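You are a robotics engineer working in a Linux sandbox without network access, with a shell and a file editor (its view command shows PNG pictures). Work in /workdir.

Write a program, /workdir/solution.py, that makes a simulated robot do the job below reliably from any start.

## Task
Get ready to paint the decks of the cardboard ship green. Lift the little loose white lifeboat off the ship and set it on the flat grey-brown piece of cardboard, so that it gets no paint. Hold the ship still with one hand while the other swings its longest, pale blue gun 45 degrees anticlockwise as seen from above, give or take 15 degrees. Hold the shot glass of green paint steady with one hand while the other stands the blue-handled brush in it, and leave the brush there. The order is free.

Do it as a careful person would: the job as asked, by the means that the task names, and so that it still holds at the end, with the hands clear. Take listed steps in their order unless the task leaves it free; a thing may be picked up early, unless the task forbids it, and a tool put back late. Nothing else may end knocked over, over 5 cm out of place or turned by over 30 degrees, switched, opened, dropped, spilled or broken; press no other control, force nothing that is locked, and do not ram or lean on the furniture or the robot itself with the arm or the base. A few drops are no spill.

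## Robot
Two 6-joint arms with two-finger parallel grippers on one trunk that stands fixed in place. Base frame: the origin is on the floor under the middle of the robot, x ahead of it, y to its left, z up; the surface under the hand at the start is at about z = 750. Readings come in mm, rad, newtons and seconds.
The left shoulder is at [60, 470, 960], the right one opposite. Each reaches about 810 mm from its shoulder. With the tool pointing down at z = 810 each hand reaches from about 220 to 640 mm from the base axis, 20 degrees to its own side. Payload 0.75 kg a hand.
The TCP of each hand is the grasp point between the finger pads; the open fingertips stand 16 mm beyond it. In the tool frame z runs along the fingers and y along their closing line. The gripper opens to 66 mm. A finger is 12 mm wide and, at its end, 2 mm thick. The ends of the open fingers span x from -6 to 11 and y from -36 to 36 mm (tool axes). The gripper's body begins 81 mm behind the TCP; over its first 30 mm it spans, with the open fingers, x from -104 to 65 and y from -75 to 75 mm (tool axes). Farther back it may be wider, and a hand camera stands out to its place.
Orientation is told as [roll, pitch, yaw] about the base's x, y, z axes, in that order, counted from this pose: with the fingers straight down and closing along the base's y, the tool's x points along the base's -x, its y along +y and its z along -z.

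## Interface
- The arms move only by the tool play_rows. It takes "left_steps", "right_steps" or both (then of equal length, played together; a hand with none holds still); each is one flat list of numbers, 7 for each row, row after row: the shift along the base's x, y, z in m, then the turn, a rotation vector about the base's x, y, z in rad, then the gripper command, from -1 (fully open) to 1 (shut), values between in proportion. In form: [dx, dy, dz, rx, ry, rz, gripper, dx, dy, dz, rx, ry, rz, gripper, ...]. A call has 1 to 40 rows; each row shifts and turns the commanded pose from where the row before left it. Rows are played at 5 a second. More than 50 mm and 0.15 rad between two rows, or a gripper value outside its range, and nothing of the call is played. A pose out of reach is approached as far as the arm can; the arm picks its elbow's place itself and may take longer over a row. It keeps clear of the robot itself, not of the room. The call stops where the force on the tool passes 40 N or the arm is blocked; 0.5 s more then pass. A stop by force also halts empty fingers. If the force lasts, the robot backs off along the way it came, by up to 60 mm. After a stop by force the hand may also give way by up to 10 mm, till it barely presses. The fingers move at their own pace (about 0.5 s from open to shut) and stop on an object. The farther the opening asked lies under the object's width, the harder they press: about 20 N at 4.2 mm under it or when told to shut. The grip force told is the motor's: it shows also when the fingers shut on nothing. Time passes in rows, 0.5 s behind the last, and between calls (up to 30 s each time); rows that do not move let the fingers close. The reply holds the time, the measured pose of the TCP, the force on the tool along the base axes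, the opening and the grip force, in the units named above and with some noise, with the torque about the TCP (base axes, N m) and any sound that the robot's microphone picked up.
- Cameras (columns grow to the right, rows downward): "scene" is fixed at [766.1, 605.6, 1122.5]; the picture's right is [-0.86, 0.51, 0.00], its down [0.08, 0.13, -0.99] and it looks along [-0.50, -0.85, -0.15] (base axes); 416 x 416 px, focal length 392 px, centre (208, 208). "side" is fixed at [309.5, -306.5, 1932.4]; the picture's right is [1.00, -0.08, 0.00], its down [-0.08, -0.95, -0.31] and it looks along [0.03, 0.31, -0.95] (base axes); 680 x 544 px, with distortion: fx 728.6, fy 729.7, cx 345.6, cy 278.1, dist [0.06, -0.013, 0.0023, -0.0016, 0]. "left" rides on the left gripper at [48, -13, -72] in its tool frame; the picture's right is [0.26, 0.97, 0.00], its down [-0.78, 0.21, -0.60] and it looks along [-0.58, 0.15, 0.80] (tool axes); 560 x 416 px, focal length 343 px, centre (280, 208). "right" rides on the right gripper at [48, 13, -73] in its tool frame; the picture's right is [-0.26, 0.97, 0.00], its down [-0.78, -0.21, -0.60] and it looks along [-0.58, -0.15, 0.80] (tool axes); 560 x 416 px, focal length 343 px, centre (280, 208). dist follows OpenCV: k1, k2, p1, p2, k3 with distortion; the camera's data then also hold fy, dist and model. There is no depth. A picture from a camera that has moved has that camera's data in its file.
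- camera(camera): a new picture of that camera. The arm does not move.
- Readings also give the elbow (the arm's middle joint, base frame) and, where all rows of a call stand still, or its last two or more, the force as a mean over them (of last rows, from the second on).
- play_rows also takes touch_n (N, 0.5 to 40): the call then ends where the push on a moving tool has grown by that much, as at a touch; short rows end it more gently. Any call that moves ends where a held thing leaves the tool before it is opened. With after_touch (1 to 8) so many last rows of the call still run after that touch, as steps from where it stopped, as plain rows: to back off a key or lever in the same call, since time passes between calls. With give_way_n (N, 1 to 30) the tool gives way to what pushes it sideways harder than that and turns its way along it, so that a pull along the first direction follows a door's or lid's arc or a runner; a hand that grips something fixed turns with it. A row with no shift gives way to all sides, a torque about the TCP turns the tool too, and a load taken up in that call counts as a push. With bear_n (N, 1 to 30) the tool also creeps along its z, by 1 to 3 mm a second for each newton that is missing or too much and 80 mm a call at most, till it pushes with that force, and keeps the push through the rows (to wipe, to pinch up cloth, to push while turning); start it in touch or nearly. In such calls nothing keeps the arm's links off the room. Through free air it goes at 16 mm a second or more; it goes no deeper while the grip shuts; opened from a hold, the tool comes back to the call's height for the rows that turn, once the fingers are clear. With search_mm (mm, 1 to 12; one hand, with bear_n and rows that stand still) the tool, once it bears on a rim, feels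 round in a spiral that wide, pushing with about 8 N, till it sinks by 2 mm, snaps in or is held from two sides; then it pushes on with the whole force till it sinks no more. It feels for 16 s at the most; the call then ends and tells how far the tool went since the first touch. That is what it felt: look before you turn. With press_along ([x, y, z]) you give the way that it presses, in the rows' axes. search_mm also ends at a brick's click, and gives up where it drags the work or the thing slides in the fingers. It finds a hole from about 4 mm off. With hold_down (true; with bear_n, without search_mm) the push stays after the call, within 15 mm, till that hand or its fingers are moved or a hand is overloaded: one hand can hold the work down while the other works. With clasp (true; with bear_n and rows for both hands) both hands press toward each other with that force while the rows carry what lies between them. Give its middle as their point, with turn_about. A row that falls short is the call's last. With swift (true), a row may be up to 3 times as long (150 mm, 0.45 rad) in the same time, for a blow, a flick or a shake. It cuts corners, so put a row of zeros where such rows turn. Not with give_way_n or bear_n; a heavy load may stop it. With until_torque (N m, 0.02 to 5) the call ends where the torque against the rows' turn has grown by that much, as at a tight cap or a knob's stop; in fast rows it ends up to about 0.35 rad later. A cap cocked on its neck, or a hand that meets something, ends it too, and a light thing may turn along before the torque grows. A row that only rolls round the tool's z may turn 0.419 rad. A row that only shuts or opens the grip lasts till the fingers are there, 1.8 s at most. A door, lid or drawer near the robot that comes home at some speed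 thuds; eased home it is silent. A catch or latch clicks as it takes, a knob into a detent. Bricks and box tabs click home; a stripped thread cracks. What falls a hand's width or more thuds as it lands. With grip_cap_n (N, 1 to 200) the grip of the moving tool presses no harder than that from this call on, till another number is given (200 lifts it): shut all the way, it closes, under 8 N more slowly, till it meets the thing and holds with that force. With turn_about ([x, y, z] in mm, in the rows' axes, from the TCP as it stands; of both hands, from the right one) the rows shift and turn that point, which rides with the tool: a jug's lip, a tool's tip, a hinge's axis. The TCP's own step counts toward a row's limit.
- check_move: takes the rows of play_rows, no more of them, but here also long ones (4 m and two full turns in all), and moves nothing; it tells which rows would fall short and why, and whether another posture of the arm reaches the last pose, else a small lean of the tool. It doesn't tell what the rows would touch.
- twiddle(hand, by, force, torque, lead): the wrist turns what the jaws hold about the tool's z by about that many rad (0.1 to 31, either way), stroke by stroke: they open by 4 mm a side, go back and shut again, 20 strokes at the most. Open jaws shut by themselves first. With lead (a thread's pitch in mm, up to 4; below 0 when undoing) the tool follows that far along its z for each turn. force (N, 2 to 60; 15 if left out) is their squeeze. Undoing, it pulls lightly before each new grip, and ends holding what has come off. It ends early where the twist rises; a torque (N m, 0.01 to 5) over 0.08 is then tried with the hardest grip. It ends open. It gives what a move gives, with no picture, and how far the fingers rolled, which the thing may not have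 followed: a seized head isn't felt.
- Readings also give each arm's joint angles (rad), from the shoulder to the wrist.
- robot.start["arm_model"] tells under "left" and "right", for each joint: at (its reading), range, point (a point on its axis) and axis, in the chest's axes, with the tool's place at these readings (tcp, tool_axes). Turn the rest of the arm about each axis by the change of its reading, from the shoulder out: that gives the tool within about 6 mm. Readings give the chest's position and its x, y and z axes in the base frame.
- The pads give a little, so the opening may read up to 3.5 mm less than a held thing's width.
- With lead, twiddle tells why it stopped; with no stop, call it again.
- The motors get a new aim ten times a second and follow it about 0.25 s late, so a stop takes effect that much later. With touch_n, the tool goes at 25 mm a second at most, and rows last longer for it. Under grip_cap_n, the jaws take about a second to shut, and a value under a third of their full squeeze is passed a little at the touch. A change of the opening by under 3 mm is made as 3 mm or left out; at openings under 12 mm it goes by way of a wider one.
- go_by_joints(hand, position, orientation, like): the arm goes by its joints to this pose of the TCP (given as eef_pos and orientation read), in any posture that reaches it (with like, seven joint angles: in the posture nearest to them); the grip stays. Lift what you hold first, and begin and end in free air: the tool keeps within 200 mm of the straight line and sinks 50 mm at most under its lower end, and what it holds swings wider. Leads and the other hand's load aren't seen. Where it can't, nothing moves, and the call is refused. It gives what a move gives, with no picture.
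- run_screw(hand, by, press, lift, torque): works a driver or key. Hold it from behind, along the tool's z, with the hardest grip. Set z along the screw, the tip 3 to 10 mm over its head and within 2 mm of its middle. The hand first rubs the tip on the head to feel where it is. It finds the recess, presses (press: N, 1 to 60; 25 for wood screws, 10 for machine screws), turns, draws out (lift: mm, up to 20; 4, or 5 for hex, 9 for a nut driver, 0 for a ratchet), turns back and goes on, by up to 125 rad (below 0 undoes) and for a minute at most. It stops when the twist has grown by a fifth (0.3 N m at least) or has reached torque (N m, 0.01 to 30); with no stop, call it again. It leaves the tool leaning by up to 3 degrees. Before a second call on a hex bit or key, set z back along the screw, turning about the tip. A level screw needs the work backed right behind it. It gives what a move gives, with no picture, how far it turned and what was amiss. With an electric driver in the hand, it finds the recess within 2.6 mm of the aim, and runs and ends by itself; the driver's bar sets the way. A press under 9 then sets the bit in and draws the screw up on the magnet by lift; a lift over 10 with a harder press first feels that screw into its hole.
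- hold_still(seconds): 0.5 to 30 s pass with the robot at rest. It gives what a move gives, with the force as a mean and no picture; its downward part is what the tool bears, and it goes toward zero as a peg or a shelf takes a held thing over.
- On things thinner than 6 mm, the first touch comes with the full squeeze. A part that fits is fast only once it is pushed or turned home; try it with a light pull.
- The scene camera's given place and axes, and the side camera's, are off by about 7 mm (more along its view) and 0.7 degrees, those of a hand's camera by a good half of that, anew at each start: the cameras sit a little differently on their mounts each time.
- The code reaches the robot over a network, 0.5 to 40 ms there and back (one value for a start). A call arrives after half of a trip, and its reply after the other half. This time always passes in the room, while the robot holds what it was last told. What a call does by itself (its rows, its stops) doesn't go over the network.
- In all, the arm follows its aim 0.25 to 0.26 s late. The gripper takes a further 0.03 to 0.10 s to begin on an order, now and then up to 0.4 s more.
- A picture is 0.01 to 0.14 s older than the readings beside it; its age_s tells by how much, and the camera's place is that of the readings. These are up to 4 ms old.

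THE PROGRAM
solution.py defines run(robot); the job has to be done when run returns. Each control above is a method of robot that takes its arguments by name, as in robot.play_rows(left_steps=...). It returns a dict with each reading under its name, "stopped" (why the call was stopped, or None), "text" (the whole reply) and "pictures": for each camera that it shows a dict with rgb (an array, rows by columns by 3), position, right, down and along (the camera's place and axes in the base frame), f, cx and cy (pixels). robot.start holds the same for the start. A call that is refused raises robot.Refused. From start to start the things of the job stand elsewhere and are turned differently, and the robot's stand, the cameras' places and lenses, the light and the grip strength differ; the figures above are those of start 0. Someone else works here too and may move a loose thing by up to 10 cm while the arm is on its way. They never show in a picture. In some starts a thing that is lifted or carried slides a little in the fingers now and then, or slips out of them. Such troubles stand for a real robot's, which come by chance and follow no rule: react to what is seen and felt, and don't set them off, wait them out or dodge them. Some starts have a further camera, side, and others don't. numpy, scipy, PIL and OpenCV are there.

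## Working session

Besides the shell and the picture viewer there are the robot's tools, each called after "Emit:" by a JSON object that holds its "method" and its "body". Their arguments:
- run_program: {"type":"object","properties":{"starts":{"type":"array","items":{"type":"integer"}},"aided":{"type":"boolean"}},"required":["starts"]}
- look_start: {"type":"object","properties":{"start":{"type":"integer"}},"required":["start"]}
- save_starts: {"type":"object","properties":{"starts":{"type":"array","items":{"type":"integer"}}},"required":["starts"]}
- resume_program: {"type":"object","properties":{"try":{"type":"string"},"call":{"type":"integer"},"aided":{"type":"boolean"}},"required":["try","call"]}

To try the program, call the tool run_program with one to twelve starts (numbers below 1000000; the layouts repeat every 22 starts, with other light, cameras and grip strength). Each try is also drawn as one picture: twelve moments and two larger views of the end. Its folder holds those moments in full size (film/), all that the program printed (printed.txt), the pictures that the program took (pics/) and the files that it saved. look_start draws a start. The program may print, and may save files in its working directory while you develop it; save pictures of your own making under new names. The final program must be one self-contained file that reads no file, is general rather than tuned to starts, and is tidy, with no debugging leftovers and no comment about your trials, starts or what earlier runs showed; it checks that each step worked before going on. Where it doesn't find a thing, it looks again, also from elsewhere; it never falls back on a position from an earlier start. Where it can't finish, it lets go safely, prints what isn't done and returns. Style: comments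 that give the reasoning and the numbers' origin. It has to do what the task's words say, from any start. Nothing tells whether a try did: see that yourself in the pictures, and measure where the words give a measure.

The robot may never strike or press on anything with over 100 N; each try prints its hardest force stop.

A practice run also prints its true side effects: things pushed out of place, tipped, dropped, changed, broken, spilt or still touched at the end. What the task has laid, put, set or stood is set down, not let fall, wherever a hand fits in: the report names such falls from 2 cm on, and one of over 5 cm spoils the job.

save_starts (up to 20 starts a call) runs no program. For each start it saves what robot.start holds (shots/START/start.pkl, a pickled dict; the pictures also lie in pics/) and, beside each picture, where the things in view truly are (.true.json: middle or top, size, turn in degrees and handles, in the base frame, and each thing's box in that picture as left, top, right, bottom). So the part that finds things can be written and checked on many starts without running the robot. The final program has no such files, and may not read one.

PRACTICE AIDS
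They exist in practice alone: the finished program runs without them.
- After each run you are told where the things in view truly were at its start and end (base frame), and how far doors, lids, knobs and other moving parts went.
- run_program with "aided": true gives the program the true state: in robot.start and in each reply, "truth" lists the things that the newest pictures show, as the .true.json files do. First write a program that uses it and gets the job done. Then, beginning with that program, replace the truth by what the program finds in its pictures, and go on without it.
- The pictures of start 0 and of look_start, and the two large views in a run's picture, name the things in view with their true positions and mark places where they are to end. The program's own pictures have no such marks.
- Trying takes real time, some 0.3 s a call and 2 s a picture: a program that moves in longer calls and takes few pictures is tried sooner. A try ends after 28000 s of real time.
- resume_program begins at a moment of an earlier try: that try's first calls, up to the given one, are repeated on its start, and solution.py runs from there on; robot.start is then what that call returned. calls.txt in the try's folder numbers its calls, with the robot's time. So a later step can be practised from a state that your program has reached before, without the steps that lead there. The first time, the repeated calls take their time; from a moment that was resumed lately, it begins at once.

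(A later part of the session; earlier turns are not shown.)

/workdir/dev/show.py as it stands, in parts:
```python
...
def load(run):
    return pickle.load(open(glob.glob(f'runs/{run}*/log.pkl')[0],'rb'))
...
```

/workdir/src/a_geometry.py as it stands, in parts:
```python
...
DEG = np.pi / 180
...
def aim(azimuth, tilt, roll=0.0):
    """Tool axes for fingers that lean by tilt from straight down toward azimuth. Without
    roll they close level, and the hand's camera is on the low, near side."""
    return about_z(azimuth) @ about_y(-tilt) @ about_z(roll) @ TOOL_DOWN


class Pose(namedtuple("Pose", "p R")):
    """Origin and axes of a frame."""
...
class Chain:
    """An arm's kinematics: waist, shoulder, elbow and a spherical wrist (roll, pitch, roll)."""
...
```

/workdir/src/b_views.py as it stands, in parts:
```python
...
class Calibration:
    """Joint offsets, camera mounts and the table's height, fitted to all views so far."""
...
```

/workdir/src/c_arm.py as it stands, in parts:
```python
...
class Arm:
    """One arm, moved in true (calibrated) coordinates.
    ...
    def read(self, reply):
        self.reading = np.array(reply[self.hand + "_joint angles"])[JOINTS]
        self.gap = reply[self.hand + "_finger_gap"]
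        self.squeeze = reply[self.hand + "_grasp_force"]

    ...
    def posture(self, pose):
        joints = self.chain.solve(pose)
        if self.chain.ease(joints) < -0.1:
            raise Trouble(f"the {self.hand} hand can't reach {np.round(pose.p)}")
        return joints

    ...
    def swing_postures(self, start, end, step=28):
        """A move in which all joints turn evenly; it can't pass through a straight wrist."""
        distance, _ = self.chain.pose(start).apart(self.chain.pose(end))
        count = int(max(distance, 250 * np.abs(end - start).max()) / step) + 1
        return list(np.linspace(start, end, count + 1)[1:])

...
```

```bash
cd /workdir && python3 -c "
import pickle,numpy as np
np.set_printoptions(precision=2,suppress=True,linewidth=200,formatter={'float':lambda x:'%6.2f'%x})
L=pickle.load(open('runs/008_start4/log.pkl','rb'))['log']
for e in L[:90]:
    if e['tag']=='swing': w=e['want']; print('want',np.degrees(w))
    print('%-7s'%e['tag'],'cmd',np.degrees(e['cmd']-w),'q',np.degrees(e['q']-w),'c-q',np.degrees(e['cmd']-e['q']))
"
```

```text
want [ 23.76  44.37  57.13  29.51  68.28 -74.88]
swing   cmd [ -0.10   1.00  -0.58   0.20  -0.33  -0.03] q [ -0.39   1.35  -1.32   0.51   2.19   0.17] c-q [  0.29  -0.35   0.74  -0.31  -2.52  -0.20]
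hold    cmd [ -0.10   1.00  -0.58   0.20  -0.33  -0.03] q [ -0.39   1.35  -1.32   0.51   2.19   0.17] c-q [  0.29  -0.35   0.74  -0.31  -2.52  -0.20]
hold    cmd [ -0.10   1.00  -0.58   0.20  -0.33  -0.03] q [ -0.39   1.35  -1.44   0.51   2.19   0.17] c-q [  0.29  -0.35   0.86  -0.31  -2.52  -0.20]
hold    cmd [ -0.10   1.00  -0.58   0.20  -0.33  -0.03] q [ -0.39   1.41  -1.44   0.51   2.19   0.17] c-q [  0.29  -0.41   0.86  -0.31  -2.52  -0.20]
settle  cmd [  0.49  -2.35   1.90  -0.71  -2.52  -0.20] q [  0.01   0.61   0.17  -0.29   0.25   0.05] c-q [  0.47  -2.96   1.73  -0.42  -2.77  -0.25]
hold    cmd [  0.49  -2.35   1.90  -0.71  -2.52  -0.20] q [  0.01   0.55   0.17  -0.29   0.25   0.05] c-q [  0.47  -2.90   1.73  -0.42  -2.77  -0.25]
settle  cmd [  0.47  -2.96   0.57  -0.02  -2.77  -0.25] q [  0.01  -0.08  -0.00   0.17   0.02  -0.23] c-q [  0.46  -2.87   0.58  -0.19  -2.79  -0.02]
hold    cmd [  0.47  -2.96   0.57  -0.02  -2.77  -0.25] q [  0.01  -0.08  -0.23   0.17  -0.10  -0.23] c-q [  0.46  -2.87   0.81  -0.19  -2.67  -0.02]
settle  cmd [  0.46  -0.87   1.74  -0.59  -2.13   0.04] q [  0.01  -0.08   0.97   0.11  -0.10  -0.23] c-q [  0.44  -0.79   0.77  -0.70  -2.03   0.27]
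hold    cmd [  0.46  -0.87   1.74  -0.59  -2.13   0.04] q [  0.01  -0.08   1.08   0.11  -0.10  -0.23] c-q [  0.44  -0.79   0.65  -0.70  -2.03   0.27]
settle  cmd [  0.44  -0.79  -0.39  -0.70  -2.03   0.27] q [  0.01  -0.08  -0.63  -0.29   0.02   0.40] c-q [  0.43  -0.71   0.24  -0.41  -2.05  -0.13]
hold    cmd [  0.44  -0.79  -0.39  -0.70  -2.03   0.27] q [  0.13  -0.08  -0.63  -0.29   0.02   0.40] c-q [  0.31  -0.71   0.24  -0.41  -2.05  -0.13]
settle  cmd [  0.23  -0.71   1.40  -0.01  -2.05  -0.19] q [ -0.04  -0.08   0.28   0.51   0.02  -0.12] c-q [  0.27  -0.63   1.12  -0.53  -2.07  -0.07]
hold    cmd [  0.23  -0.71   1.40  -0.01  -2.05  -0.19] q [ -0.04  -0.08   0.28   0.51   0.02  -0.12] c-q [  0.27  -0.63   1.12  -0.53  -2.07  -0.07]
settle  cmd [  0.27  -0.63  -0.04  -0.93  -2.07  -0.01] q [ -0.04  -0.08  -0.92  -0.52   0.42   0.05] c-q [  0.31  -0.55   0.88  -0.41  -2.49  -0.06]
hold    cmd [  0.27  -0.63  -0.04  -0.93  -2.07  -0.01] q [ -0.04  -0.08  -1.04  -0.52   0.42   0.05] c-q [  0.31  -0.55   0.99  -0.41  -2.49  -0.06]
stair   cmd [  0.57  -0.33   0.26  -0.63  -1.77   0.29] q [  0.01   0.03  -1.04  -0.40   0.42   0.17] c-q [  0.56  -0.36   1.29  -0.22  -2.19   0.12]
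stair   cmd [  0.87  -0.03   0.56  -0.33  -1.47   0.59] q [  0.36   0.20  -0.35   0.17   0.53   0.40] c-q [  0.51  -0.23   0.91  -0.49  -2.00   0.19]
stair   cmd [  1.17   0.27   0.86  -0.03  -1.17   0.89] q [  0.64   0.72   0.05   0.51   1.05   0.68] c-q [  0.53  -0.45   0.81  -0.54  -2.22   0.21]
stair   cmd [  1.47   0.57   1.16   0.27  -0.87   1.19] q [  0.93   0.83  -0.00   0.68   1.34   1.20] c-q [  0.54  -0.26   1.16  -0.41  -2.20  -0.01]
stair   cmd [  1.77   0.87   1.46   0.57  -0.57   1.49] q [  1.33   0.95   0.68   1.09   1.34   1.60] c-q [  0.44  -0.08   0.78  -0.51  -1.90  -0.11]
stair   cmd [  2.07   1.17   1.76   0.87  -0.27   1.79] q [  1.56   1.24   0.97   1.31   1.39   1.60] c-q [  0.51  -0.06   0.79  -0.44  -1.66   0.19]
stair   cmd [  2.37   1.47   2.06   1.17   0.03   2.09] q [  1.85   1.52   1.20   1.49   1.62   2.00] c-q [  0.52  -0.05   0.86  -0.31  -1.59   0.09]
stair   cmd [  2.67   1.77   2.36   1.47   0.33   2.39] q [  2.13   2.04   1.26   1.77   2.19   2.29] c-q [  0.54  -0.27   1.10  -0.30  -1.86   0.10]
stair   cmd [  2.97   2.07   2.66   1.77   0.63   2.69] q [  2.42   2.04   1.94   2.12   2.19   2.58] c-q [  0.55   0.03   0.72  -0.34  -1.56   0.12]
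stair   cmd [  3.27   2.37   2.96   2.07   0.93   2.99] q [  2.76   2.44   2.46   2.52   2.54   2.58] c-q [  0.51  -0.07   0.50  -0.44  -1.60   0.42]
stair   cmd [  2.97   2.07   2.66   1.77   0.63   2.69] q [  2.76   2.55   2.35   2.17   2.60   2.69] c-q [  0.21  -0.48   0.31  -0.40  -1.96   0.00]
stair   cmd [  2.67   1.77   2.36   1.47   0.33   2.39] q [  2.36   2.55   1.66   1.89   2.54   2.58] c-q [  0.31  -0.78   0.70  -0.41  -2.20  -0.18]
stair   cmd [  2.37   1.47   2.06   1.17   0.03   2.09] q [  2.02   2.55   1.66   1.89   2.31   1.89] c-q [  0.35  -1.08   0.40  -0.71  -2.28   0.20]
stair   cmd [  2.07   1.17   1.76   0.87  -0.27   1.79] q [  1.85   2.55   1.37   1.60   2.02   1.89] c-q [  0.22  -1.38   0.39  -0.73  -2.29  -0.10]
stair   cmd [  1.77   0.87   1.46   0.57  -0.57   1.49] q [  1.56   2.55   0.86   0.97   2.02   1.66] c-q [  0.21  -1.68   0.60  -0.40  -2.59  -0.17]
stair   cmd [  1.47   0.57   1.16   0.27  -0.87   1.19] q [  1.22   2.44   0.68   0.91   1.62   1.37] c-q [  0.25  -1.87   0.48  -0.64  -2.49  -0.18]
stair   cmd [  1.17   0.27   0.86  -0.03  -1.17   0.89] q [  0.93   2.44   0.17   0.51   1.39   0.86] c-q [  0.24  -2.17   0.69  -0.54  -2.56   0.04]
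stair   cmd [  0.87  -0.03   0.56  -0.33  -1.47   0.59] q [  0.64   2.44  -0.23   0.11   1.05   0.86] c-q [  0.23  -2.47   0.79  -0.44  -2.52  -0.26]
stair   cmd [  0.57  -0.33   0.26  -0.63  -1.77   0.29] q [  0.36   2.32  -0.63  -0.12   0.53   0.46] c-q [  0.21  -2.65   0.89  -0.51  -2.30  -0.16]
stair   cmd [  0.27  -0.63  -0.04  -0.93  -2.07  -0.01] q [  0.01   2.32  -1.21  -0.52   0.65   0.28] c-q [  0.26  -2.95   1.17  -0.41  -2.71  -0.29]
stair   cmd [ -0.03  -0.93  -0.34  -1.23  -2.37  -0.31] q [ -0.27   1.75  -1.21  -0.63  -0.27  -0.29] c-q [  0.24  -2.68   0.87  -0.59  -2.10  -0.02]
stair   cmd [ -0.33  -1.23  -0.64  -1.53  -2.67  -0.61] q [ -0.67   1.75  -1.44  -0.81  -0.27  -0.81] c-q [  0.34  -2.98   0.80  -0.72  -2.40   0.20]
stair   cmd [ -0.63  -1.53  -0.94  -1.83  -2.97  -0.91] q [ -0.84   1.64  -1.84  -1.49  -0.27  -0.81] c-q [  0.21  -3.16   0.90  -0.33  -2.70  -0.10]
stair   cmd [ -0.93  -1.83  -1.24  -2.13  -3.27  -1.21] q [ -1.25   1.35  -2.12  -1.61  -0.50  -0.81] c-q [  0.32  -3.18   0.88  -0.52  -2.77  -0.40]
stair   cmd [ -0.78  -1.68  -1.09  -1.98  -3.12  -1.06] q [ -1.25   1.24  -2.12  -1.32  -0.67  -1.09] c-q [  0.47  -2.91   1.03  -0.65  -2.45   0.03]
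stair   cmd [ -0.63  -1.53  -0.94  -1.83  -2.97  -0.91] q [ -1.25   1.24  -2.12  -1.32  -0.67  -1.09] c-q [  0.62  -2.76   1.18  -0.50  -2.30   0.18]
stair   cmd [ -0.48  -1.38  -0.79  -1.68  -2.82  -0.76] q [ -0.96   1.24  -2.12  -1.32  -0.67  -0.81] c-q [  0.48  -2.61   1.33  -0.35  -2.15   0.05]
stair   cmd [ -0.33  -1.23  -0.64  -1.53  -2.67  -0.61] q [ -0.84   1.12  -2.01  -1.32  -0.50  -0.63] c-q [  0.51  -2.35   1.37  -0.20  -2.17   0.03]
stair   cmd [ -0.18  -1.08  -0.49  -1.38  -2.52  -0.46] q [ -0.67   1.12  -1.84  -1.09  -0.27  -0.23] c-q [  0.49  -2.20   1.35  -0.28  -2.25  -0.23]
stair   cmd [ -0.03  -0.93  -0.34  -1.23  -2.37  -0.31] q [ -0.44   1.12  -1.72  -1.03  -0.27  -0.29] c-q [  0.41  -2.05   1.38  -0.19  -2.10  -0.02]
stair   cmd [  0.12  -0.78  -0.19  -1.08  -2.22  -0.16] q [ -0.39   1.12  -1.32  -0.63  -0.10  -0.29] c-q [  0.51  -1.90   1.13  -0.44  -2.12   0.13]
stair   cmd [  0.27  -0.63  -0.04  -0.93  -2.07  -0.01] q [ -0.27   1.12  -1.04  -0.40   0.02   0.05] c-q [  0.54  -1.75   0.99  -0.52  -2.08  -0.06]
stair   cmd [  0.42  -0.48   0.11  -0.78  -1.92   0.14] q [ -0.04   1.12  -1.15  -0.40   0.65   0.05] c-q [  0.46  -1.60   1.26  -0.37  -2.56   0.09]
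stair   cmd [  0.57  -0.33   0.26  -0.63  -1.77   0.29] q [  0.01   1.12  -0.92  -0.29   0.30   0.28] c-q [  0.56  -1.45   1.18  -0.34  -2.07   0.01]
stair   cmd [  0.72  -0.18   0.41  -0.48  -1.62   0.44] q [  0.13   1.12  -0.81  -0.23   0.42   0.57] c-q [  0.59  -1.30   1.22  -0.24  -2.04  -0.13]
stair   cmd [  0.87  -0.03   0.56  -0.33  -1.47   0.59] q [  0.24   1.12  -0.75  -0.00   0.70   0.46] c-q [  0.63  -1.15   1.31  -0.32  -2.17   0.14]
stair   cmd [  1.02   0.12   0.71  -0.18  -1.32   0.74] q [  0.42   1.12  -0.12   0.40   0.53   0.46] c-q [  0.60  -1.00   0.83  -0.57  -1.85   0.29]
stair   cmd [  1.17   0.27   0.86  -0.03  -1.17   0.89] q [  0.64   1.12   0.17   0.40   0.53   0.80] c-q [  0.53  -0.85   0.69  -0.42  -1.70   0.09]
stair   cmd [  1.32   0.42   1.01   0.12  -1.02   1.04] q [  0.64   1.12   0.40   0.80   1.05   0.68] c-q [  0.68  -0.70   0.61  -0.67  -2.07   0.36]
stair   cmd [  1.47   0.57   1.16   0.27  -0.87   1.19] q [  0.93   1.12   0.40   0.80   1.05   1.09] c-q [  0.54  -0.55   0.76  -0.52  -1.92   0.11]
stair   cmd [  1.62   0.72   1.31   0.42  -0.72   1.34] q [  1.05   1.12   0.40   0.68   1.22   1.37] c-q [  0.57  -0.40   0.91  -0.26  -1.94  -0.03]
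stair   cmd [  1.77   0.87   1.46   0.57  -0.57   1.49] q [  1.33   1.12   0.45   0.80   1.39   1.49] c-q [  0.44  -0.25   1.01  -0.22  -1.96   0.01]
stair   cmd [  1.92   1.02   1.61   0.72  -0.42   1.64] q [  1.33   1.24   0.45   0.97   1.62   1.66] c-q [  0.59  -0.21   1.16  -0.25  -2.04  -0.02]
stair   cmd [  2.07   1.17   1.76   0.87  -0.27   1.79] q [  1.56   1.24   0.86   1.37   1.62   1.66] c-q [  0.51  -0.06   0.90  -0.50  -1.89   0.13]
stair   cmd [  2.22   1.32   1.91   1.02  -0.12   1.94] q [  1.62   1.75   0.86   1.37   1.91   2.17] c-q [  0.60  -0.43   1.05  -0.35  -2.02  -0.23]
stair   cmd [  2.37   1.47   2.06   1.17   0.03   2.09] q [  1.85   1.81   0.97   1.37   2.02   2.17] c-q [  0.52  -0.34   1.09  -0.20  -1.99  -0.08]
jump    cmd [ -0.63  -1.53  -0.94  -1.83  -2.97  -0.91] q [ -0.79   1.64  -2.01  -1.32   0.02  -0.63] c-q [  0.16  -3.16   1.07  -0.50  -2.98  -0.27]
hold    cmd [ -0.63  -1.53  -0.94  -1.83  -2.97  -0.91] q [ -0.79   1.52  -2.12  -1.32   0.02  -0.63] c-q [  0.16  -3.05   1.18  -0.50  -2.98  -0.27]
jump    cmd [ -0.13  -1.03  -0.44  -1.33  -2.47  -0.41] q [ -0.79   1.52  -1.95  -0.81  -0.15  -0.63] c-q [  0.66  -2.55   1.51  -0.52  -2.31   0.23]
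hold    cmd [ -0.13  -1.03  -0.44  -1.33  -2.47  -0.41] q [ -0.79   1.41  -1.95  -0.81  -0.15  -0.63] c-q [  0.66  -2.43   1.51  -0.52  -2.31   0.23]
jump    cmd [  1.87   0.97   1.56   0.67  -0.47   1.59] q [  1.22   1.52   0.28   1.31   1.62   1.49] c-q [  0.65  -0.55   1.28  -0.64  -2.09   0.11]
hold    cmd [  1.87   0.97   1.56   0.67  -0.47   1.59] q [  1.22   1.52   0.40   1.31   1.62   1.49] c-q [  0.65  -0.55   1.16  -0.64  -2.09   0.11]
jump    cmd [  2.07   1.17   1.76   0.87  -0.27   1.79] q [  1.56   1.52   0.80   1.31   1.62   1.77] c-q [  0.51  -0.35   0.96  -0.44  -1.89   0.02]
hold    cmd [  2.07   1.17   1.76   0.87  -0.27   1.79] q [  1.56   1.52   0.80   1.31   1.62   1.77] c-q [  0.51  -0.35   0.96  -0.44  -1.89   0.02]
jump    cmd [  2.27   1.37   1.96   1.07  -0.07   1.99] q [  1.73   1.64   1.08   1.60   1.62   1.89] c-q [  0.54  -0.26   0.87  -0.53  -1.69   0.10]
hold    cmd [  2.27   1.37   1.96   1.07  -0.07   1.99] q [  1.73   1.64   1.08   1.60   1.74   1.89] c-q [  0.54  -0.26   0.87  -0.53  -1.80   0.10]
jump    cmd [ -0.13  -1.03  -0.44  -1.33  -2.47  -0.41] q [ -0.39   1.52  -1.15  -0.69  -0.10  -0.52] c-q [  0.26  -2.55   0.71  -0.63  -2.37   0.11]
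hold    cmd [ -0.13  -1.03  -0.44  -1.33  -2.47  -0.41] q [ -0.39   1.52  -1.15  -0.69  -0.10  -0.52] c-q [  0.26  -2.55   0.71  -0.63  -2.37   0.11]
jump    cmd [ -0.33  -1.23  -0.64  -1.53  -2.67  -0.61] q [ -0.44   1.41  -1.61  -1.09  -0.38  -0.52] c-q [  0.11  -2.63   0.97  -0.43  -2.28  -0.09]
hold    cmd [ -0.33  -1.23  -0.64  -1.53  -2.67  -0.61] q [ -0.44   1.41  -1.61  -1.09  -0.38  -0.52] c-q [  0.11  -2.63   0.97  -0.43  -2.28  -0.09]
jump    cmd [ -0.53  -1.43  -0.84  -1.73  -2.87  -0.81] q [ -0.67   1.41  -2.01  -1.09  -0.15  -0.69] c-q [  0.14  -2.83   1.17  -0.63  -2.71  -0.12]
hold    cmd [ -0.53  -1.43  -0.84  -1.73  -2.87  -0.81] q [ -0.79   1.35  -2.01  -1.09  -0.15  -0.69] c-q [  0.26  -2.78   1.17  -0.63  -2.71  -0.12]
jump    cmd [  2.07   1.17   1.76   0.87  -0.27   1.79] q [  1.33   1.64   0.68   1.37   1.74   1.20] c-q [  0.74  -0.46   1.08  -0.50  -2.00   0.59]
hold    cmd [  2.07   1.17   1.76   0.87  -0.27   1.79] q [  1.45   1.64   0.68   1.37   1.74   1.20] c-q [  0.62  -0.46   1.08  -0.50  -2.00   0.59]
jump    cmd [ -0.53  -1.43  -0.84  -1.73  -2.87  -0.81] q [ -0.96   1.52  -1.84  -1.03  -0.10  -0.81] c-q [  0.43  -2.95   1.00  -0.69  -2.77  -0.00]
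hold    cmd [ -0.53  -1.43  -0.84  -1.73  -2.87  -0.81] q [ -0.96   1.52  -1.95  -1.03  -0.10  -0.81] c-q [  0.43  -2.95   1.11  -0.69  -2.77  -0.00]
jump    cmd [  2.27   1.37   1.96   1.07  -0.07   1.99] q [  1.85   1.81   0.68   1.37   1.91   2.00] c-q [  0.42  -0.44   1.28  -0.30  -1.97  -0.01]
hold    cmd [  2.27   1.37   1.96   1.07  -0.07   1.99] q [  1.85   1.92   0.68   1.37   2.02   2.00] c-q [  0.42  -0.55   1.28  -0.30  -2.09  -0.01]
jump    cmd [ -0.53  -1.43  -0.84  -1.73  -2.87  -0.81] q [ -1.07   1.64  -1.61  -1.03   0.02  -0.69] c-q [  0.54  -3.06   0.77  -0.69  -2.88  -0.12]
hold    cmd [ -0.53  -1.43  -0.84  -1.73  -2.87  -0.81] q [ -1.07   1.64  -1.72  -1.03   0.02  -0.69] c-q [  0.54  -3.06   0.88  -0.69  -2.88  -0.12]
jump    cmd [  2.47   1.57   2.16   1.27   0.13   2.19] q [  1.96   1.75   1.20   1.60   2.02   1.89] c-q [  0.51  -0.18   0.96  -0.33  -1.89   0.30]
hold    cmd [  2.47   1.57   2.16   1.27   0.13   2.19] q [  1.96   1.75   1.20   1.60   2.02   1.89] c-q [  0.51  -0.18   0.96  -0.33  -1.89   0.30]
jump    cmd [ -0.53  -1.43  -0.84  -1.73  -2.87  -0.81] q [ -0.79   1.64  -1.61  -1.44  -0.27  -0.63] c-q [  0.26  -3.06   0.77  -0.29  -2.60  -0.17]
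hold    cmd [ -0.53  -1.43  -0.84  -1.73  -2.87  -0.81] q [ -0.79   1.52  -1.72  -1.44  -0.27  -0.63] c-q [  0.26  -2.95   0.88  -0.29  -2.60  -0.17]
```

```bash
cd /workdir && python3 -c "
import pickle,numpy as np
np.set_printoptions(precision=2,suppress=True,linewidth=200,formatter={'float':lambda x:'%6.2f'%x})
L=pickle.load(open('runs/008_start4/log.pkl','rb'))['log']
for e in L[90:153]:
    if e['tag']=='swing': w=e['want']; print('want',np.degrees(w))
    if e['tag']!='hold':print('%-7s'%e['tag'],'q',np.degrees(e['q']-w),'c-q',np.degrees(e['cmd']-e['q']))
"
cat > dev/e6.py <<'EOF'
import pickle,time
def run(robot):
    np.set_printoptions(precision=2,suppress=True,linewidth=200,formatter={'float':lambda x:'%6.2f'%x})
    cal=Calibration({h:Chain(robot.start,h) for h in ('right','left')})
    A={h:Arm(robot,h,cal) for h in cal.chains}
    def swing(a,pose): a.go(a.swing_postures(a.joints,a.posture(pose)))
    swing(A['left'],Pose(np.array([300,480,1090.]),aim(0,0)))
    a=A['right']
    P=Pose(np.array([560,-150,900.]),aim(90*DEG,30*DEG))
    swing(a,P); q0=a.reading.copy()
    def go(tag,rows,**k):
        r=robot.play_rows(right_steps=np.ravel([[0,0,z/1000,0,0,0,-1] for z in rows]).tolist(),**k); a.read(r)
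        print('%-6s'%tag,(a.reading-q0)/DEG,np.array(r['right_eef_pos'])-P.p,np.array(r['right_contact_force']),r['stopped'])
    for k in range(6): go('zero',[0,0])
    for k in range(6): go('tiny',[0.01,0])
    for k in range(12): go('-0.3',[-0.3,0])
    for k in range(10): go('-1',[-1,0])
    for k in range(10): go('-.2x5',[-.2]*5)
    for k in range(6): go('touch',[-1,0],touch_n=10)
    for k in range(10): go('+1',[1,0])
    for k in range(10): go('+3',[3,0])
EOF
cat src/a_geometry.py src/b_views.py src/c_arm.py dev/e6.py > solution.py
```

```text
want [ 48.32  24.16  87.89   2.37  58.17 -12.76]
swing   q [ -0.31  -1.19   1.89   1.35  -2.19  -1.63] c-q [  0.82  -1.36   0.15  -1.76  -0.95   1.56]
settle  q [  0.15  -0.04  -0.57  -0.37   0.61   0.15] c-q [  0.67   0.68  -0.44  -1.39  -0.90   1.41]
settle  q [  0.15  -0.04   0.92   0.15  -0.88   0.38] c-q [  0.32   0.72  -0.20  -1.14  -0.69   0.97]
settle  q [ -0.02  -0.04  -0.92  -0.19   0.84  -0.14] c-q [  0.34   0.76  -0.44  -1.35  -0.87   1.11]
settle  q [ -0.02   0.02   0.69   0.44  -0.59  -0.02] c-q [  0.37   0.74   0.03  -1.39  -0.94   1.19]
settle  q [ -0.02   0.13  -0.57  -0.37   0.56   0.15] c-q [  0.39   0.61  -0.56  -1.42  -0.83   1.04]
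settle  q [ -0.02   0.13   0.69   0.04  -0.76   0.15] c-q [  0.41  -1.52  -0.09  -1.06  -0.73   0.83]
stair   q [  0.09   0.02   1.03   0.55  -0.88   0.04] c-q [  0.60  -1.11  -0.13  -1.27  -0.32   1.24]
stair   q [  0.38   0.02   1.09   0.84  -0.07   0.27] c-q [  0.61  -0.81   0.11  -1.26  -0.82   1.31]
stair   q [  0.78   0.02   1.43   0.84  -0.07   0.67] c-q [  0.51  -0.51   0.07  -0.96  -0.52   1.21]
stair   q [  1.07   0.02   2.01   1.24   0.33   0.78] c-q [  0.52  -0.21  -0.20  -1.06  -0.62   1.40]
stair   q [  1.30   0.02   2.29   1.53   0.73   1.35] c-q [  0.59   0.09  -0.19  -1.05  -0.72   1.13]
stair   q [  1.58   0.02   2.52   2.04   0.84   1.58] c-q [  0.61   0.39  -0.12  -1.26  -0.53   1.20]
stair   q [  1.75   0.02   2.69   2.33   1.13   1.64] c-q [  0.73   0.69   0.01  -1.25  -0.52   1.44]
stair   q [  2.27   0.13   2.92   2.33   1.41   2.04] c-q [  0.52   0.88   0.08  -0.95  -0.51   1.34]
stair   q [  2.38   0.36   3.38   2.84   1.64   2.44] c-q [  0.70   0.95  -0.08  -1.17  -0.44   1.24]
stair   q [  2.90   0.76   3.78   3.13   1.82   2.96] c-q [  0.49   0.85  -0.18  -1.15  -0.31   1.02]
stair   q [  2.79   0.76   3.78   2.96   1.82   2.84] c-q [  0.30   0.55  -0.48  -1.28  -0.61   0.84]
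stair   q [  2.38   0.76   3.78   2.73   1.64   2.16] c-q [  0.40   0.25  -0.78  -1.35  -0.74   1.22]
stair   q [  2.10   0.76   3.73   2.44   1.30   1.98] c-q [  0.39  -0.05  -1.02  -1.36  -0.69   1.10]
stair   q [  1.70   0.76   3.21   2.16   1.30   1.58] c-q [  0.49  -0.35  -0.81  -1.38  -0.99   1.20]
stair   q [  1.47   0.76   3.09   1.81   0.56   1.35] c-q [  0.42  -0.65  -0.99  -1.33  -0.55   1.13]
stair   q [  1.30   0.65   2.52   1.41   0.56   1.24] c-q [  0.29  -0.84  -0.72  -1.23  -0.85   0.94]
stair   q [  0.89   0.65   2.12   1.24   0.44   0.95] c-q [  0.39  -1.14  -0.62  -1.36  -1.03   0.93]
stair   q [  0.78   0.65   1.72   0.72   0.44   0.44] c-q [  0.21  -1.44  -0.52  -1.15  -1.33   1.14]
stair   q [  0.49   0.25   1.61   0.55   0.04   0.04] c-q [  0.19  -1.34  -0.70  -1.27  -1.23   1.24]
stair   q [ -0.02  -0.04   1.32   0.44  -0.59  -0.37] c-q [  0.41  -1.35  -0.72  -1.46  -0.90   1.34]
stair   q [ -0.31  -0.38   1.09   0.32  -0.99  -0.65] c-q [  0.40  -1.31  -0.79  -1.64  -0.80   1.33]
stair   q [ -0.54  -0.44   0.63  -0.25  -0.99  -0.65] c-q [  0.33  -1.55  -0.63  -1.37  -1.10   1.03]
stair   q [ -0.82  -0.78   0.40  -0.37  -1.28  -1.05] c-q [  0.31  -1.51  -0.70  -1.56  -1.11   1.13]
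stair   q [ -1.00  -1.24   0.23  -0.77  -1.79  -1.34] c-q [  0.18  -1.35  -0.83  -1.46  -0.90   1.12]
stair   q [ -1.00  -1.24   0.23  -0.77  -1.79  -1.34] c-q [  0.33  -1.20  -0.68  -1.31  -0.75   1.27]
stair   q [ -1.00  -1.24   0.12  -0.77  -1.68  -1.34] c-q [  0.48  -1.05  -0.41  -1.16  -0.71   1.42]
stair   q [ -1.00  -1.36   0.12  -0.19  -1.56  -1.34] c-q [  0.63  -0.78  -0.26  -1.58  -0.68   1.57]
stair   q [ -0.82  -1.36   0.12  -0.25  -1.56  -1.17] c-q [  0.61  -0.63  -0.11  -1.37  -0.53   1.55]
stair   q [ -0.60  -1.36   0.23  -0.08  -1.39  -0.94] c-q [  0.53  -0.48  -0.08  -1.39  -0.55   1.47]
stair   q [ -0.54  -1.36   0.29  -0.08  -1.16  -0.82] c-q [  0.63  -0.33   0.02  -1.24  -0.63   1.50]
stair   q [ -0.54  -1.36   0.40   0.32  -1.05  -0.77] c-q [  0.78  -0.18   0.05  -1.49  -0.59   1.60]
stair   q [ -0.42  -1.36   0.52   0.55  -0.76  -0.77] c-q [  0.81  -0.03   0.09  -1.57  -0.73   1.75]
stair   q [ -0.19  -1.36   1.09   0.55  -0.76  -0.42] c-q [  0.73   0.12  -0.34  -1.42  -0.58   1.55]
stair   q [ -0.02  -1.36   1.09   0.55  -0.36  -0.25] c-q [  0.71   0.27  -0.19  -1.27  -0.83   1.53]
stair   q [  0.15  -1.36   1.20   0.84  -0.36   0.04] c-q [  0.69   0.42  -0.15  -1.41  -0.68   1.39]
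stair   q [  0.26  -1.36   1.20   0.84  -0.25   0.27] c-q [  0.72   0.57  -0.00  -1.26  -0.65   1.31]
stair   q [  0.67  -1.36   1.43   0.84  -0.19   0.55] c-q [  0.47   0.72  -0.08  -1.11  -0.55   1.18]
stair   q [  0.67  -1.24   1.61   1.12   0.15   0.55] c-q [  0.62   0.75  -0.10  -1.25  -0.75   1.33]
stair   q [  0.89  -1.19   1.83   1.35   0.21   0.67] c-q [  0.54   0.84  -0.18  -1.33  -0.65   1.36]
stair   q [  0.95  -1.19   2.12   1.35   0.21   0.67] c-q [  0.64   0.99  -0.32  -1.18  -0.50   1.51]
stair   q [  1.07  -0.96   2.12   1.64   0.44   0.78] c-q [  0.67   0.92  -0.17  -1.31  -0.58   1.55]
stair   q [  1.30  -0.84   2.52   1.64   0.44   1.07] c-q [  0.59   0.95  -0.42  -1.16  -0.43   1.41]
stair   q [  1.35  -0.67   2.52   1.93   0.90   1.18] c-q [  0.69   0.93  -0.27  -1.30  -0.74   1.45]
stair   q [  1.47  -0.67   2.81   2.04   0.84   1.24] c-q [  0.72   1.08  -0.41  -1.26  -0.53   1.54]
stair   q [  1.70  -0.44   2.81   2.33   1.01   1.47] c-q [  0.64   1.00  -0.26  -1.40  -0.56   1.46]
stair   q [  1.87  -0.38   3.09   2.21   1.01   1.75] c-q [  0.62   1.09  -0.39  -1.13  -0.41   1.32]
jump    q [ -0.94  -0.56  -0.17  -0.37  -0.99  -1.22] c-q [  0.43  -1.74  -0.13  -1.56  -1.40   1.30]
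```

Emit:
{"method": "run_program", "body": {"starts": [4], "aided": true}}

```text
start 4: the program ran to its end; ended at 79 s after 72 calls; force stops 0; side effects: none; picture: runs/009_start4/film.png
truly, at the start (base frame, mm): lifeboat middle [520.0, -118.0, 806.0], turned -90.0 degrees; cardboard test panel middle [243.0, 2.0, 751.0], turned -168.0 degrees; cardboard ship middle [535.0, 34.0, 843.0], turned -96.0 degrees; gun turret middle [543.0, 121.0, 849.0], turned to 0.0 degrees (shut 0.0, open 70.0); shot glass of paint middle [383.0, 68.0, 775.0], turned -61.0 degrees; flat paint brush middle [387.0, -131.0, 754.0], turned -81.0 degrees; red flag middle [534.0, 12.0, 938.0], turned -96.0 degrees; sponge middle [455.0, -325.0, 766.0]
truly, at the end (base frame, mm): lifeboat middle [520.0, -118.0, 806.0], turned -90.0 degrees; cardboard test panel middle [243.0, 2.0, 751.0], turned -168.0 degrees; cardboard ship middle [535.0, 34.0, 843.0], turned -96.0 degrees; gun turret middle [543.0, 121.0, 849.0], turned to 0.0 degrees (shut 0.0, open 70.0); shot glass of paint middle [383.0, 68.0, 775.0], turned -61.0 degrees; flat paint brush middle [387.0, -131.0, 754.0], turned -81.0 degrees; red flag middle [534.0, 12.0, 938.0], turned -96.0 degrees; rinse jar middle [590.0, -360.0, 792.0], turned -90.0 degrees; sponge middle [455.0, -325.0, 766.0]; empty shot glass middle [490.0, -425.0, 775.0], turned -90.0 degrees; red paint pot cap middle [510.0, -515.0, 798.0], turned -90.0 degrees; red paint pot middle [510.0, -515.0, 775.0], turned -90.0 degrees; round paint brush middle [415.0, -496.0, 753.0], turned 88.0 degrees; lamp arm middle [634.0, 418.0, 1353.0], turned to 0.0 degrees (shut 0.0, open 35.0)
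truly, parts that move: gun turret turns from 0 (shut) to 70 (open) degrees: 0 at the start, 0 to 0 on the way, 0 at the end; lamp arm turns from 0 (shut) to 35 (open) degrees: 0 at the start, 0 to 0 on the way, 0 at the end
 [  0.80  -2.30 -27.80] [  1.20  -0.60   6.10] None
touch  [ -0.06   1.49   1.60   0.80  -3.27  -2.06] [  1.00  -2.00 -28.40] [  1.70   0.50   4.50] None
touch  [ -0.06   1.60   1.60   0.80  -3.38  -2.18] [  0.90  -2.10 -29.40] [  1.10   0.60   6.00] None
touch  [ -0.06   1.66   1.72   0.80  -3.38  -2.18] [  0.80  -1.90 -30.50] [  0.80   0.00   5.10] None
touch  [ -0.06   1.66   1.89   0.86  -3.67  -2.58] [  0.70  -1.90 -32.00] [  6.80   2.50   5.70] None
+1     [ -0.06   1.78   2.01   0.86  -3.67  -2.58] [  0.60  -2.00 -32.30] [ -2.50  -1.00   3.90] None
+1     [ -0.06   1.78   2.01   0.86  -3.67  -2.58] [  0.40  -2.20 -32.70] [ -2.30  -1.50   3.50] None
+1     [ -0.06   1.78   2.01   0.86  -3.67  -2.46] [  0.30  -2.20 -32.90] [ -5.10  -2.10   1.30] None
+1     [ -0.06   1.78   2.01   0.86  -3.67  -2.41] [  0.20  -2.20 -33.00] [ -5.90  -1.40   1.70] None
+1     [ -0.06   1.78   2.01   0.86  -3.50  -2.29] [ -0.50  -2.40 -33.20] [-18.30  -7.00  -1.70] None
+1     [ -0.06   1.78   1.89   0.86  -3.27  -2.18] [ -0.70  -2.50 -33.10] [-18.50  -7.20  -1.20] None
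+1     [ -0.06   1.78   1.89   0.86  -3.15  -2.18] [ -0.80  -2.50 -33.00] [-15.50  -5.30  -1.20] None
+1     [ -0.06   1.78   1.89   0.86  -3.09  -2.06] [ -1.00  -2.60 -32.90] [-13.90  -6.50  -1.70] None
+1     [ -0.06   1.78   1.78   0.80  -2.98  -1.89] [ -1.40  -2.70 -32.80] [-18.60  -7.60  -2.00] None
+1     [ -0.06   1.78   1.78   0.80  -2.98  -1.89] [ -1.20  -2.60 -32.60] [-10.70  -5.10  -2.00] None
+3     [ -0.06   1.78   1.72   0.69  -2.58  -1.66] [ -2.20  -3.00 -32.20] [-16.80  -7.00  -3.30] None
+3     [ -0.06   1.78   1.60   0.69  -2.29  -1.60] [ -2.50  -3.20 -31.70] [-16.20  -7.10  -4.20] None
+3     [ -0.06   1.78   1.49   0.57  -1.95  -1.38] [ -3.30  -3.40 -31.50] [-13.60  -5.90  -4.90] None
+3     [ -0.06   1.78   0.97   0.46  -1.55  -1.09] [ -2.50  -3.10 -28.90] [ -2.00  -1.50  -3.90] None
+3     [ -0.06   1.78   0.97   0.40  -1.26  -0.86] [ -3.30  -3.30 -28.60] [-11.00  -4.00  -5.60] None
+3     [ -0.06   1.78   0.40   0.29  -0.69  -0.46] [ -3.20  -3.30 -25.80] [-10.40  -4.10  -7.20] None
+3     [ -0.06   1.78   0.29   0.29  -0.40  -0.40] [ -3.70  -3.30 -25.10] [ -9.40  -3.60  -6.70] None
+3     [ -0.06   1.66  -0.29   0.17   0.11   0.00] [ -2.60  -2.90 -21.60] [ -9.60  -3.70  -7.30] None
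+3     [ -0.06   1.66  -0.40   0.06   0.34   0.11] [ -3.10  -3.10 -21.10] [ -0.60  -0.30  -7.00] None
+3     [ -0.06   1.66  -0.92   0.00   0.92   0.52] [ -3.20  -3.00 -17.70] [ -7.10  -2.50  -8.00] None
```

```bash
cd /workdir && cat runs/009_start4/printed.txt
```

```text
zero   [  0.00   0.00   0.00   0.00   0.00   0.00] [ -2.20  -1.50  -6.10] [-17.70  -7.00   0.70] None
zero   [  0.00   0.00  -0.11   0.00   0.00   0.00] [ -2.00  -1.50  -6.00] [-17.50  -6.50   2.80] None
zero   [  0.00   0.06  -0.11   0.00   0.00   0.00] [ -1.90  -1.50  -5.80] [-14.60  -7.50   0.90] None
zero   [  0.00   0.06  -0.11   0.00   0.00   0.00] [ -1.70  -1.50  -5.80] [-15.10  -6.60   2.00] None
zero   [  0.00   0.06  -0.23   0.00   0.00   0.00] [ -1.50  -1.50  -5.80] [-14.20  -6.00   1.50] None
zero   [  0.00   0.06  -0.23   0.00   0.00   0.00] [ -1.40  -1.50  -5.80] [-13.70  -6.20   0.60] None
tiny   [  0.00   0.06  -0.23   0.00  -0.06   0.00] [ -1.20  -1.60  -6.00] [-12.60  -5.20   2.10] None
tiny   [  0.00   0.06  -0.23   0.06  -0.06   0.00] [ -1.00  -1.60  -6.00] [-11.10  -4.60   2.90] None
tiny   [  0.00   0.17  -0.29   0.06  -0.06   0.00] [ -0.90  -1.60  -6.10] [-11.70  -3.80   1.70] None
tiny   [  0.00   0.17  -0.29   0.06  -0.06   0.00] [ -0.80  -1.70  -6.10] [-10.30  -4.80   2.20] None
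tiny   [  0.00   0.17  -0.29   0.06  -0.06   0.00] [ -0.80  -1.70  -6.20] [-10.00  -3.60   1.90] None
tiny   [  0.00   0.17  -0.29   0.06  -0.06   0.00] [ -0.70  -1.70  -6.20] [-10.50  -4.30   2.00] None
-0.3   [  0.00   0.17  -0.29   0.06  -0.06   0.00] [ -0.80  -1.70  -6.30] [-13.10  -5.40   1.80] None
-0.3   [  0.00   0.17  -0.29   0.06  -0.06   0.00] [ -0.70  -1.70  -6.40] [-11.60  -5.00   2.70] None
-0.3   [ -0.06   0.29  -0.29   0.06  -0.17  -0.17] [ -0.40  -1.60  -6.60] [  5.60   1.40   4.10] None
-0.3   [ -0.06   0.29  -0.29   0.06  -0.29  -0.29] [ -0.10  -1.60  -6.70] [  6.30   2.70   4.80] None
-0.3   [ -0.06   0.29  -0.29   0.06  -0.29  -0.29] [ -0.10  -1.60  -7.00] [ -7.30  -2.80   2.90] None
-0.3   [ -0.06   0.29  -0.23   0.06  -0.29  -0.29] [  0.00  -1.70  -7.40] [  4.00   1.90   4.70] None
-0.3   [ -0.06   0.29  -0.23   0.06  -0.40  -0.29] [ -0.10  -1.70  -7.70] [  3.30   1.20   4.40] None
-0.3   [ -0.06   0.29  -0.23   0.06  -0.40  -0.29] [ -0.50  -1.80  -7.90] [ -2.40  -0.90   3.70] None
-0.3   [ -0.06   0.40  -0.23   0.06  -0.40  -0.29] [ -0.50  -1.80  -8.10] [ -2.80  -2.50   4.40] None
-0.3   [ -0.06   0.40  -0.23   0.06  -0.40  -0.40] [ -0.50  -1.80  -8.30] [  5.70   2.40   3.90] None
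-0.3   [ -0.06   0.40  -0.11   0.17  -0.46  -0.46] [ -0.10  -1.90  -8.90] [  8.60   4.10   6.30] None
-0.3   [ -0.06   0.40  -0.11   0.17  -0.57  -0.46] [ -0.10  -1.90  -9.10] [ -8.60  -3.90   1.90] None
-1     [ -0.06   0.40  -0.11   0.17  -0.57  -0.46] [ -0.10  -1.90  -9.30] [ -5.30  -2.20   3.40] None
-1     [ -0.06   0.40  -0.11   0.17  -0.69  -0.46] [  0.20  -1.80  -9.30] [ -0.60  -1.30   3.90] None
-1     [ -0.06   0.46   0.29   0.29  -0.97  -0.69] [ -0.10  -1.80 -11.30] [  5.20   2.20   5.10] None
-1     [ -0.06   0.46   0.29   0.29  -0.97  -0.80] [ -0.20  -1.90 -11.70] [  0.20   1.20   3.90] None
-1     [ -0.06   0.46   0.29   0.29  -1.15  -0.86] [  0.30  -2.00 -12.00] [ -1.20   0.40   4.30] None
-1     [ -0.06   0.57   0.29   0.29  -1.15  -0.97] [  0.30  -2.00 -12.50] [  1.40   0.30   5.90] None
-1     [ -0.06   0.80   0.40   0.29  -1.26  -0.97] [  0.30  -2.00 -15.00] [ -5.10  -1.80   4.10] None
-1     [ -0.06   0.80   0.40   0.29  -1.38  -0.97] [  0.40  -2.00 -15.20] [ -2.10  -1.80   3.80] None
-1     [ -0.06   0.80   0.52   0.40  -1.66  -1.09] [  0.90  -1.70 -15.90] [  7.50   2.60   5.70] None
-1     [ -0.06   0.80   0.57   0.40  -1.78  -1.20] [  0.60  -1.70 -16.90] [  7.10   2.10   5.60] None
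-.2x5  [ -0.06   0.86   0.80   0.40  -1.89  -1.26] [  0.60  -2.00 -17.90] [  6.60   3.00   5.80] None
-.2x5  [ -0.06   0.86   0.80   0.46  -1.89  -1.38] [  0.50  -2.10 -18.50] [ -0.90  -0.40   4.90] None
-.2x5  [ -0.06   0.97   0.80   0.46  -1.89  -1.38] [  0.30  -2.30 -19.80] [ -2.90  -1.70   4.30] None
-.2x5  [ -0.06   1.09   0.97   0.46  -2.18  -1.38] [  0.30  -2.30 -20.80] [  4.60   1.30   5.40] None
-.2x5  [ -0.06   1.09   1.20   0.57  -2.35  -1.66] [  0.00  -2.20 -22.40] [ -8.40  -4.60   3.10] None
-.2x5  [ -0.06   1.20   1.20   0.57  -2.46  -1.66] [  0.30  -2.50 -23.30] [ -3.50  -2.00   4.90] None
-.2x5  [ -0.06   1.20   1.38   0.57  -2.75  -1.78] [  0.30  -2.20 -24.90] [  5.40   1.40   5.00] None
-.2x5  [ -0.06   1.26   1.38   0.57  -2.75  -1.78] [  0.50  -2.30 -25.80] [ -6.90  -3.20   3.10] None
-.2x5  [ -0.06   1.38   1.49   0.69  -2.86  -1.89] [  0.70  -2.30 -26.20] [  2.70   1.00   5.00] None
-.2x5  [ -0.06   1.38   1.49   0.69  -3.09  -2.01] [  0.70  -2.30 -26.70] [  5.30   1.10   5.80] None
touch  [ -0.06   1.49   1.60   0.69  -3.15  -2.01] [  0.90  -2.30 -27.50] [  0.80  -0.40   5.30] None
touch  [ -0.06   1.49   1.60   0.69  -3.15  -2.01] [  0.80  -2.30 -27.80] [  1.20  -0.60   6.10] None
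touch  [ -0.06   1.49   1.60   0.80  -3.27  -2.06] [  1.00  -2.00 -28.40] [  1.70   0.50   4.50] None
touch  [ -0.06   1.60   1.60   0.80  -3.38  -2.18] [  0.90  -2.10 -29.40] [  1.10   0.60   6.00] None
touch  [ -0.06   1.66   1.72   0.80  -3.38  -2.18] [  0.80  -1.90 -30.50] [  0.80   0.00   5.10] None
touch  [ -0.06   1.66   1.89   0.86  -3.67  -2.58] [  0.70  -1.90 -32.00] [  6.80   2.50   5.70] None
+1     [ -0.06   1.78   2.01   0.86  -3.67  -2.58] [  0.60  -2.00 -32.30] [ -2.50  -1.00   3.90] None
+1     [ -0.06   1.78   2.01   0.86  -3.67  -2.58] [  0.40  -2.20 -32.70] [ -2.30  -1.50   3.50] None
+1     [ -0.06   1.78   2.01   0.86  -3.67  -2.46] [  0.30  -2.20 -32.90] [ -5.10  -2.10   1.30] None
+1     [ -0.06   1.78   2.01   0.86  -3.67  -2.41] [  0.20  -2.20 -33.00] [ -5.90  -1.40   1.70] None
+1     [ -0.06   1.78   2.01   0.86  -3.50  -2.29] [ -0.50  -2.40 -33.20] [-18.30  -7.00  -1.70] None
+1     [ -0.06   1.78   1.89   0.86  -3.27  -2.18] [ -0.70  -2.50 -33.10] [-18.50  -7.20  -1.20] None
+1     [ -0.06   1.78   1.89   0.86  -3.15  -2.18] [ -0.80  -2.50 -33.00] [-15.50  -5.30  -1.20] None
+1     [ -0.06   1.78   1.89   0.86  -3.09  -2.06] [ -1.00  -2.60 -32.90] [-13.90  -6.50  -1.70] None
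+1     [ -0.06   1.78   1.78   0.80  -2.98  -1.89] [ -1.40  -2.70 -32.80] [-18.60  -7.60  -2.00] None
+1     [ -0.06   1.78   1.78   0.80  -2.98  -1.89] [ -1.20  -2.60 -32.60] [-10.70  -5.10  -2.00] None
+3     [ -0.06   1.78   1.72   0.69  -2.58  -1.66] [ -2.20  -3.00 -32.20] [-16.80  -7.00  -3.30] None
+3     [ -0.06   1.78   1.60   0.69  -2.29  -1.60] [ -2.50  -3.20 -31.70] [-16.20  -7.10  -4.20] None
+3     [ -0.06   1.78   1.49   0.57  -1.95  -1.38] [ -3.30  -3.40 -31.50] [-13.60  -5.90  -4.90] None
+3     [ -0.06   1.78   0.97   0.46  -1.55  -1.09] [ -2.50  -3.10 -28.90] [ -2.00  -1.50  -3.90] None
+3     [ -0.06   1.78   0.97   0.40  -1.26  -0.86] [ -3.30  -3.30 -28.60] [-11.00  -4.00  -5.60] None
+3     [ -0.06   1.78   0.40   0.29  -0.69  -0.46] [ -3.20  -3.30 -25.80] [-10.40  -4.10  -7.20] None
+3     [ -0.06   1.78   0.29   0.29  -0.40  -0.40] [ -3.70  -3.30 -25.10] [ -9.40  -3.60  -6.70] None
+3     [ -0.06   1.66  -0.29   0.17   0.11   0.00] [ -2.60  -2.90 -21.60] [ -9.60  -3.70  -7.30] None
+3     [ -0.06   1.66  -0.40   0.06   0.34   0.11] [ -3.10  -3.10 -21.10] [ -0.60  -0.30  -7.00] None
+3     [ -0.06   1.66  -0.92   0.00   0.92   0.52] [ -3.20  -3.00 -17.70] [ -7.10  -2.50  -8.00] None
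```

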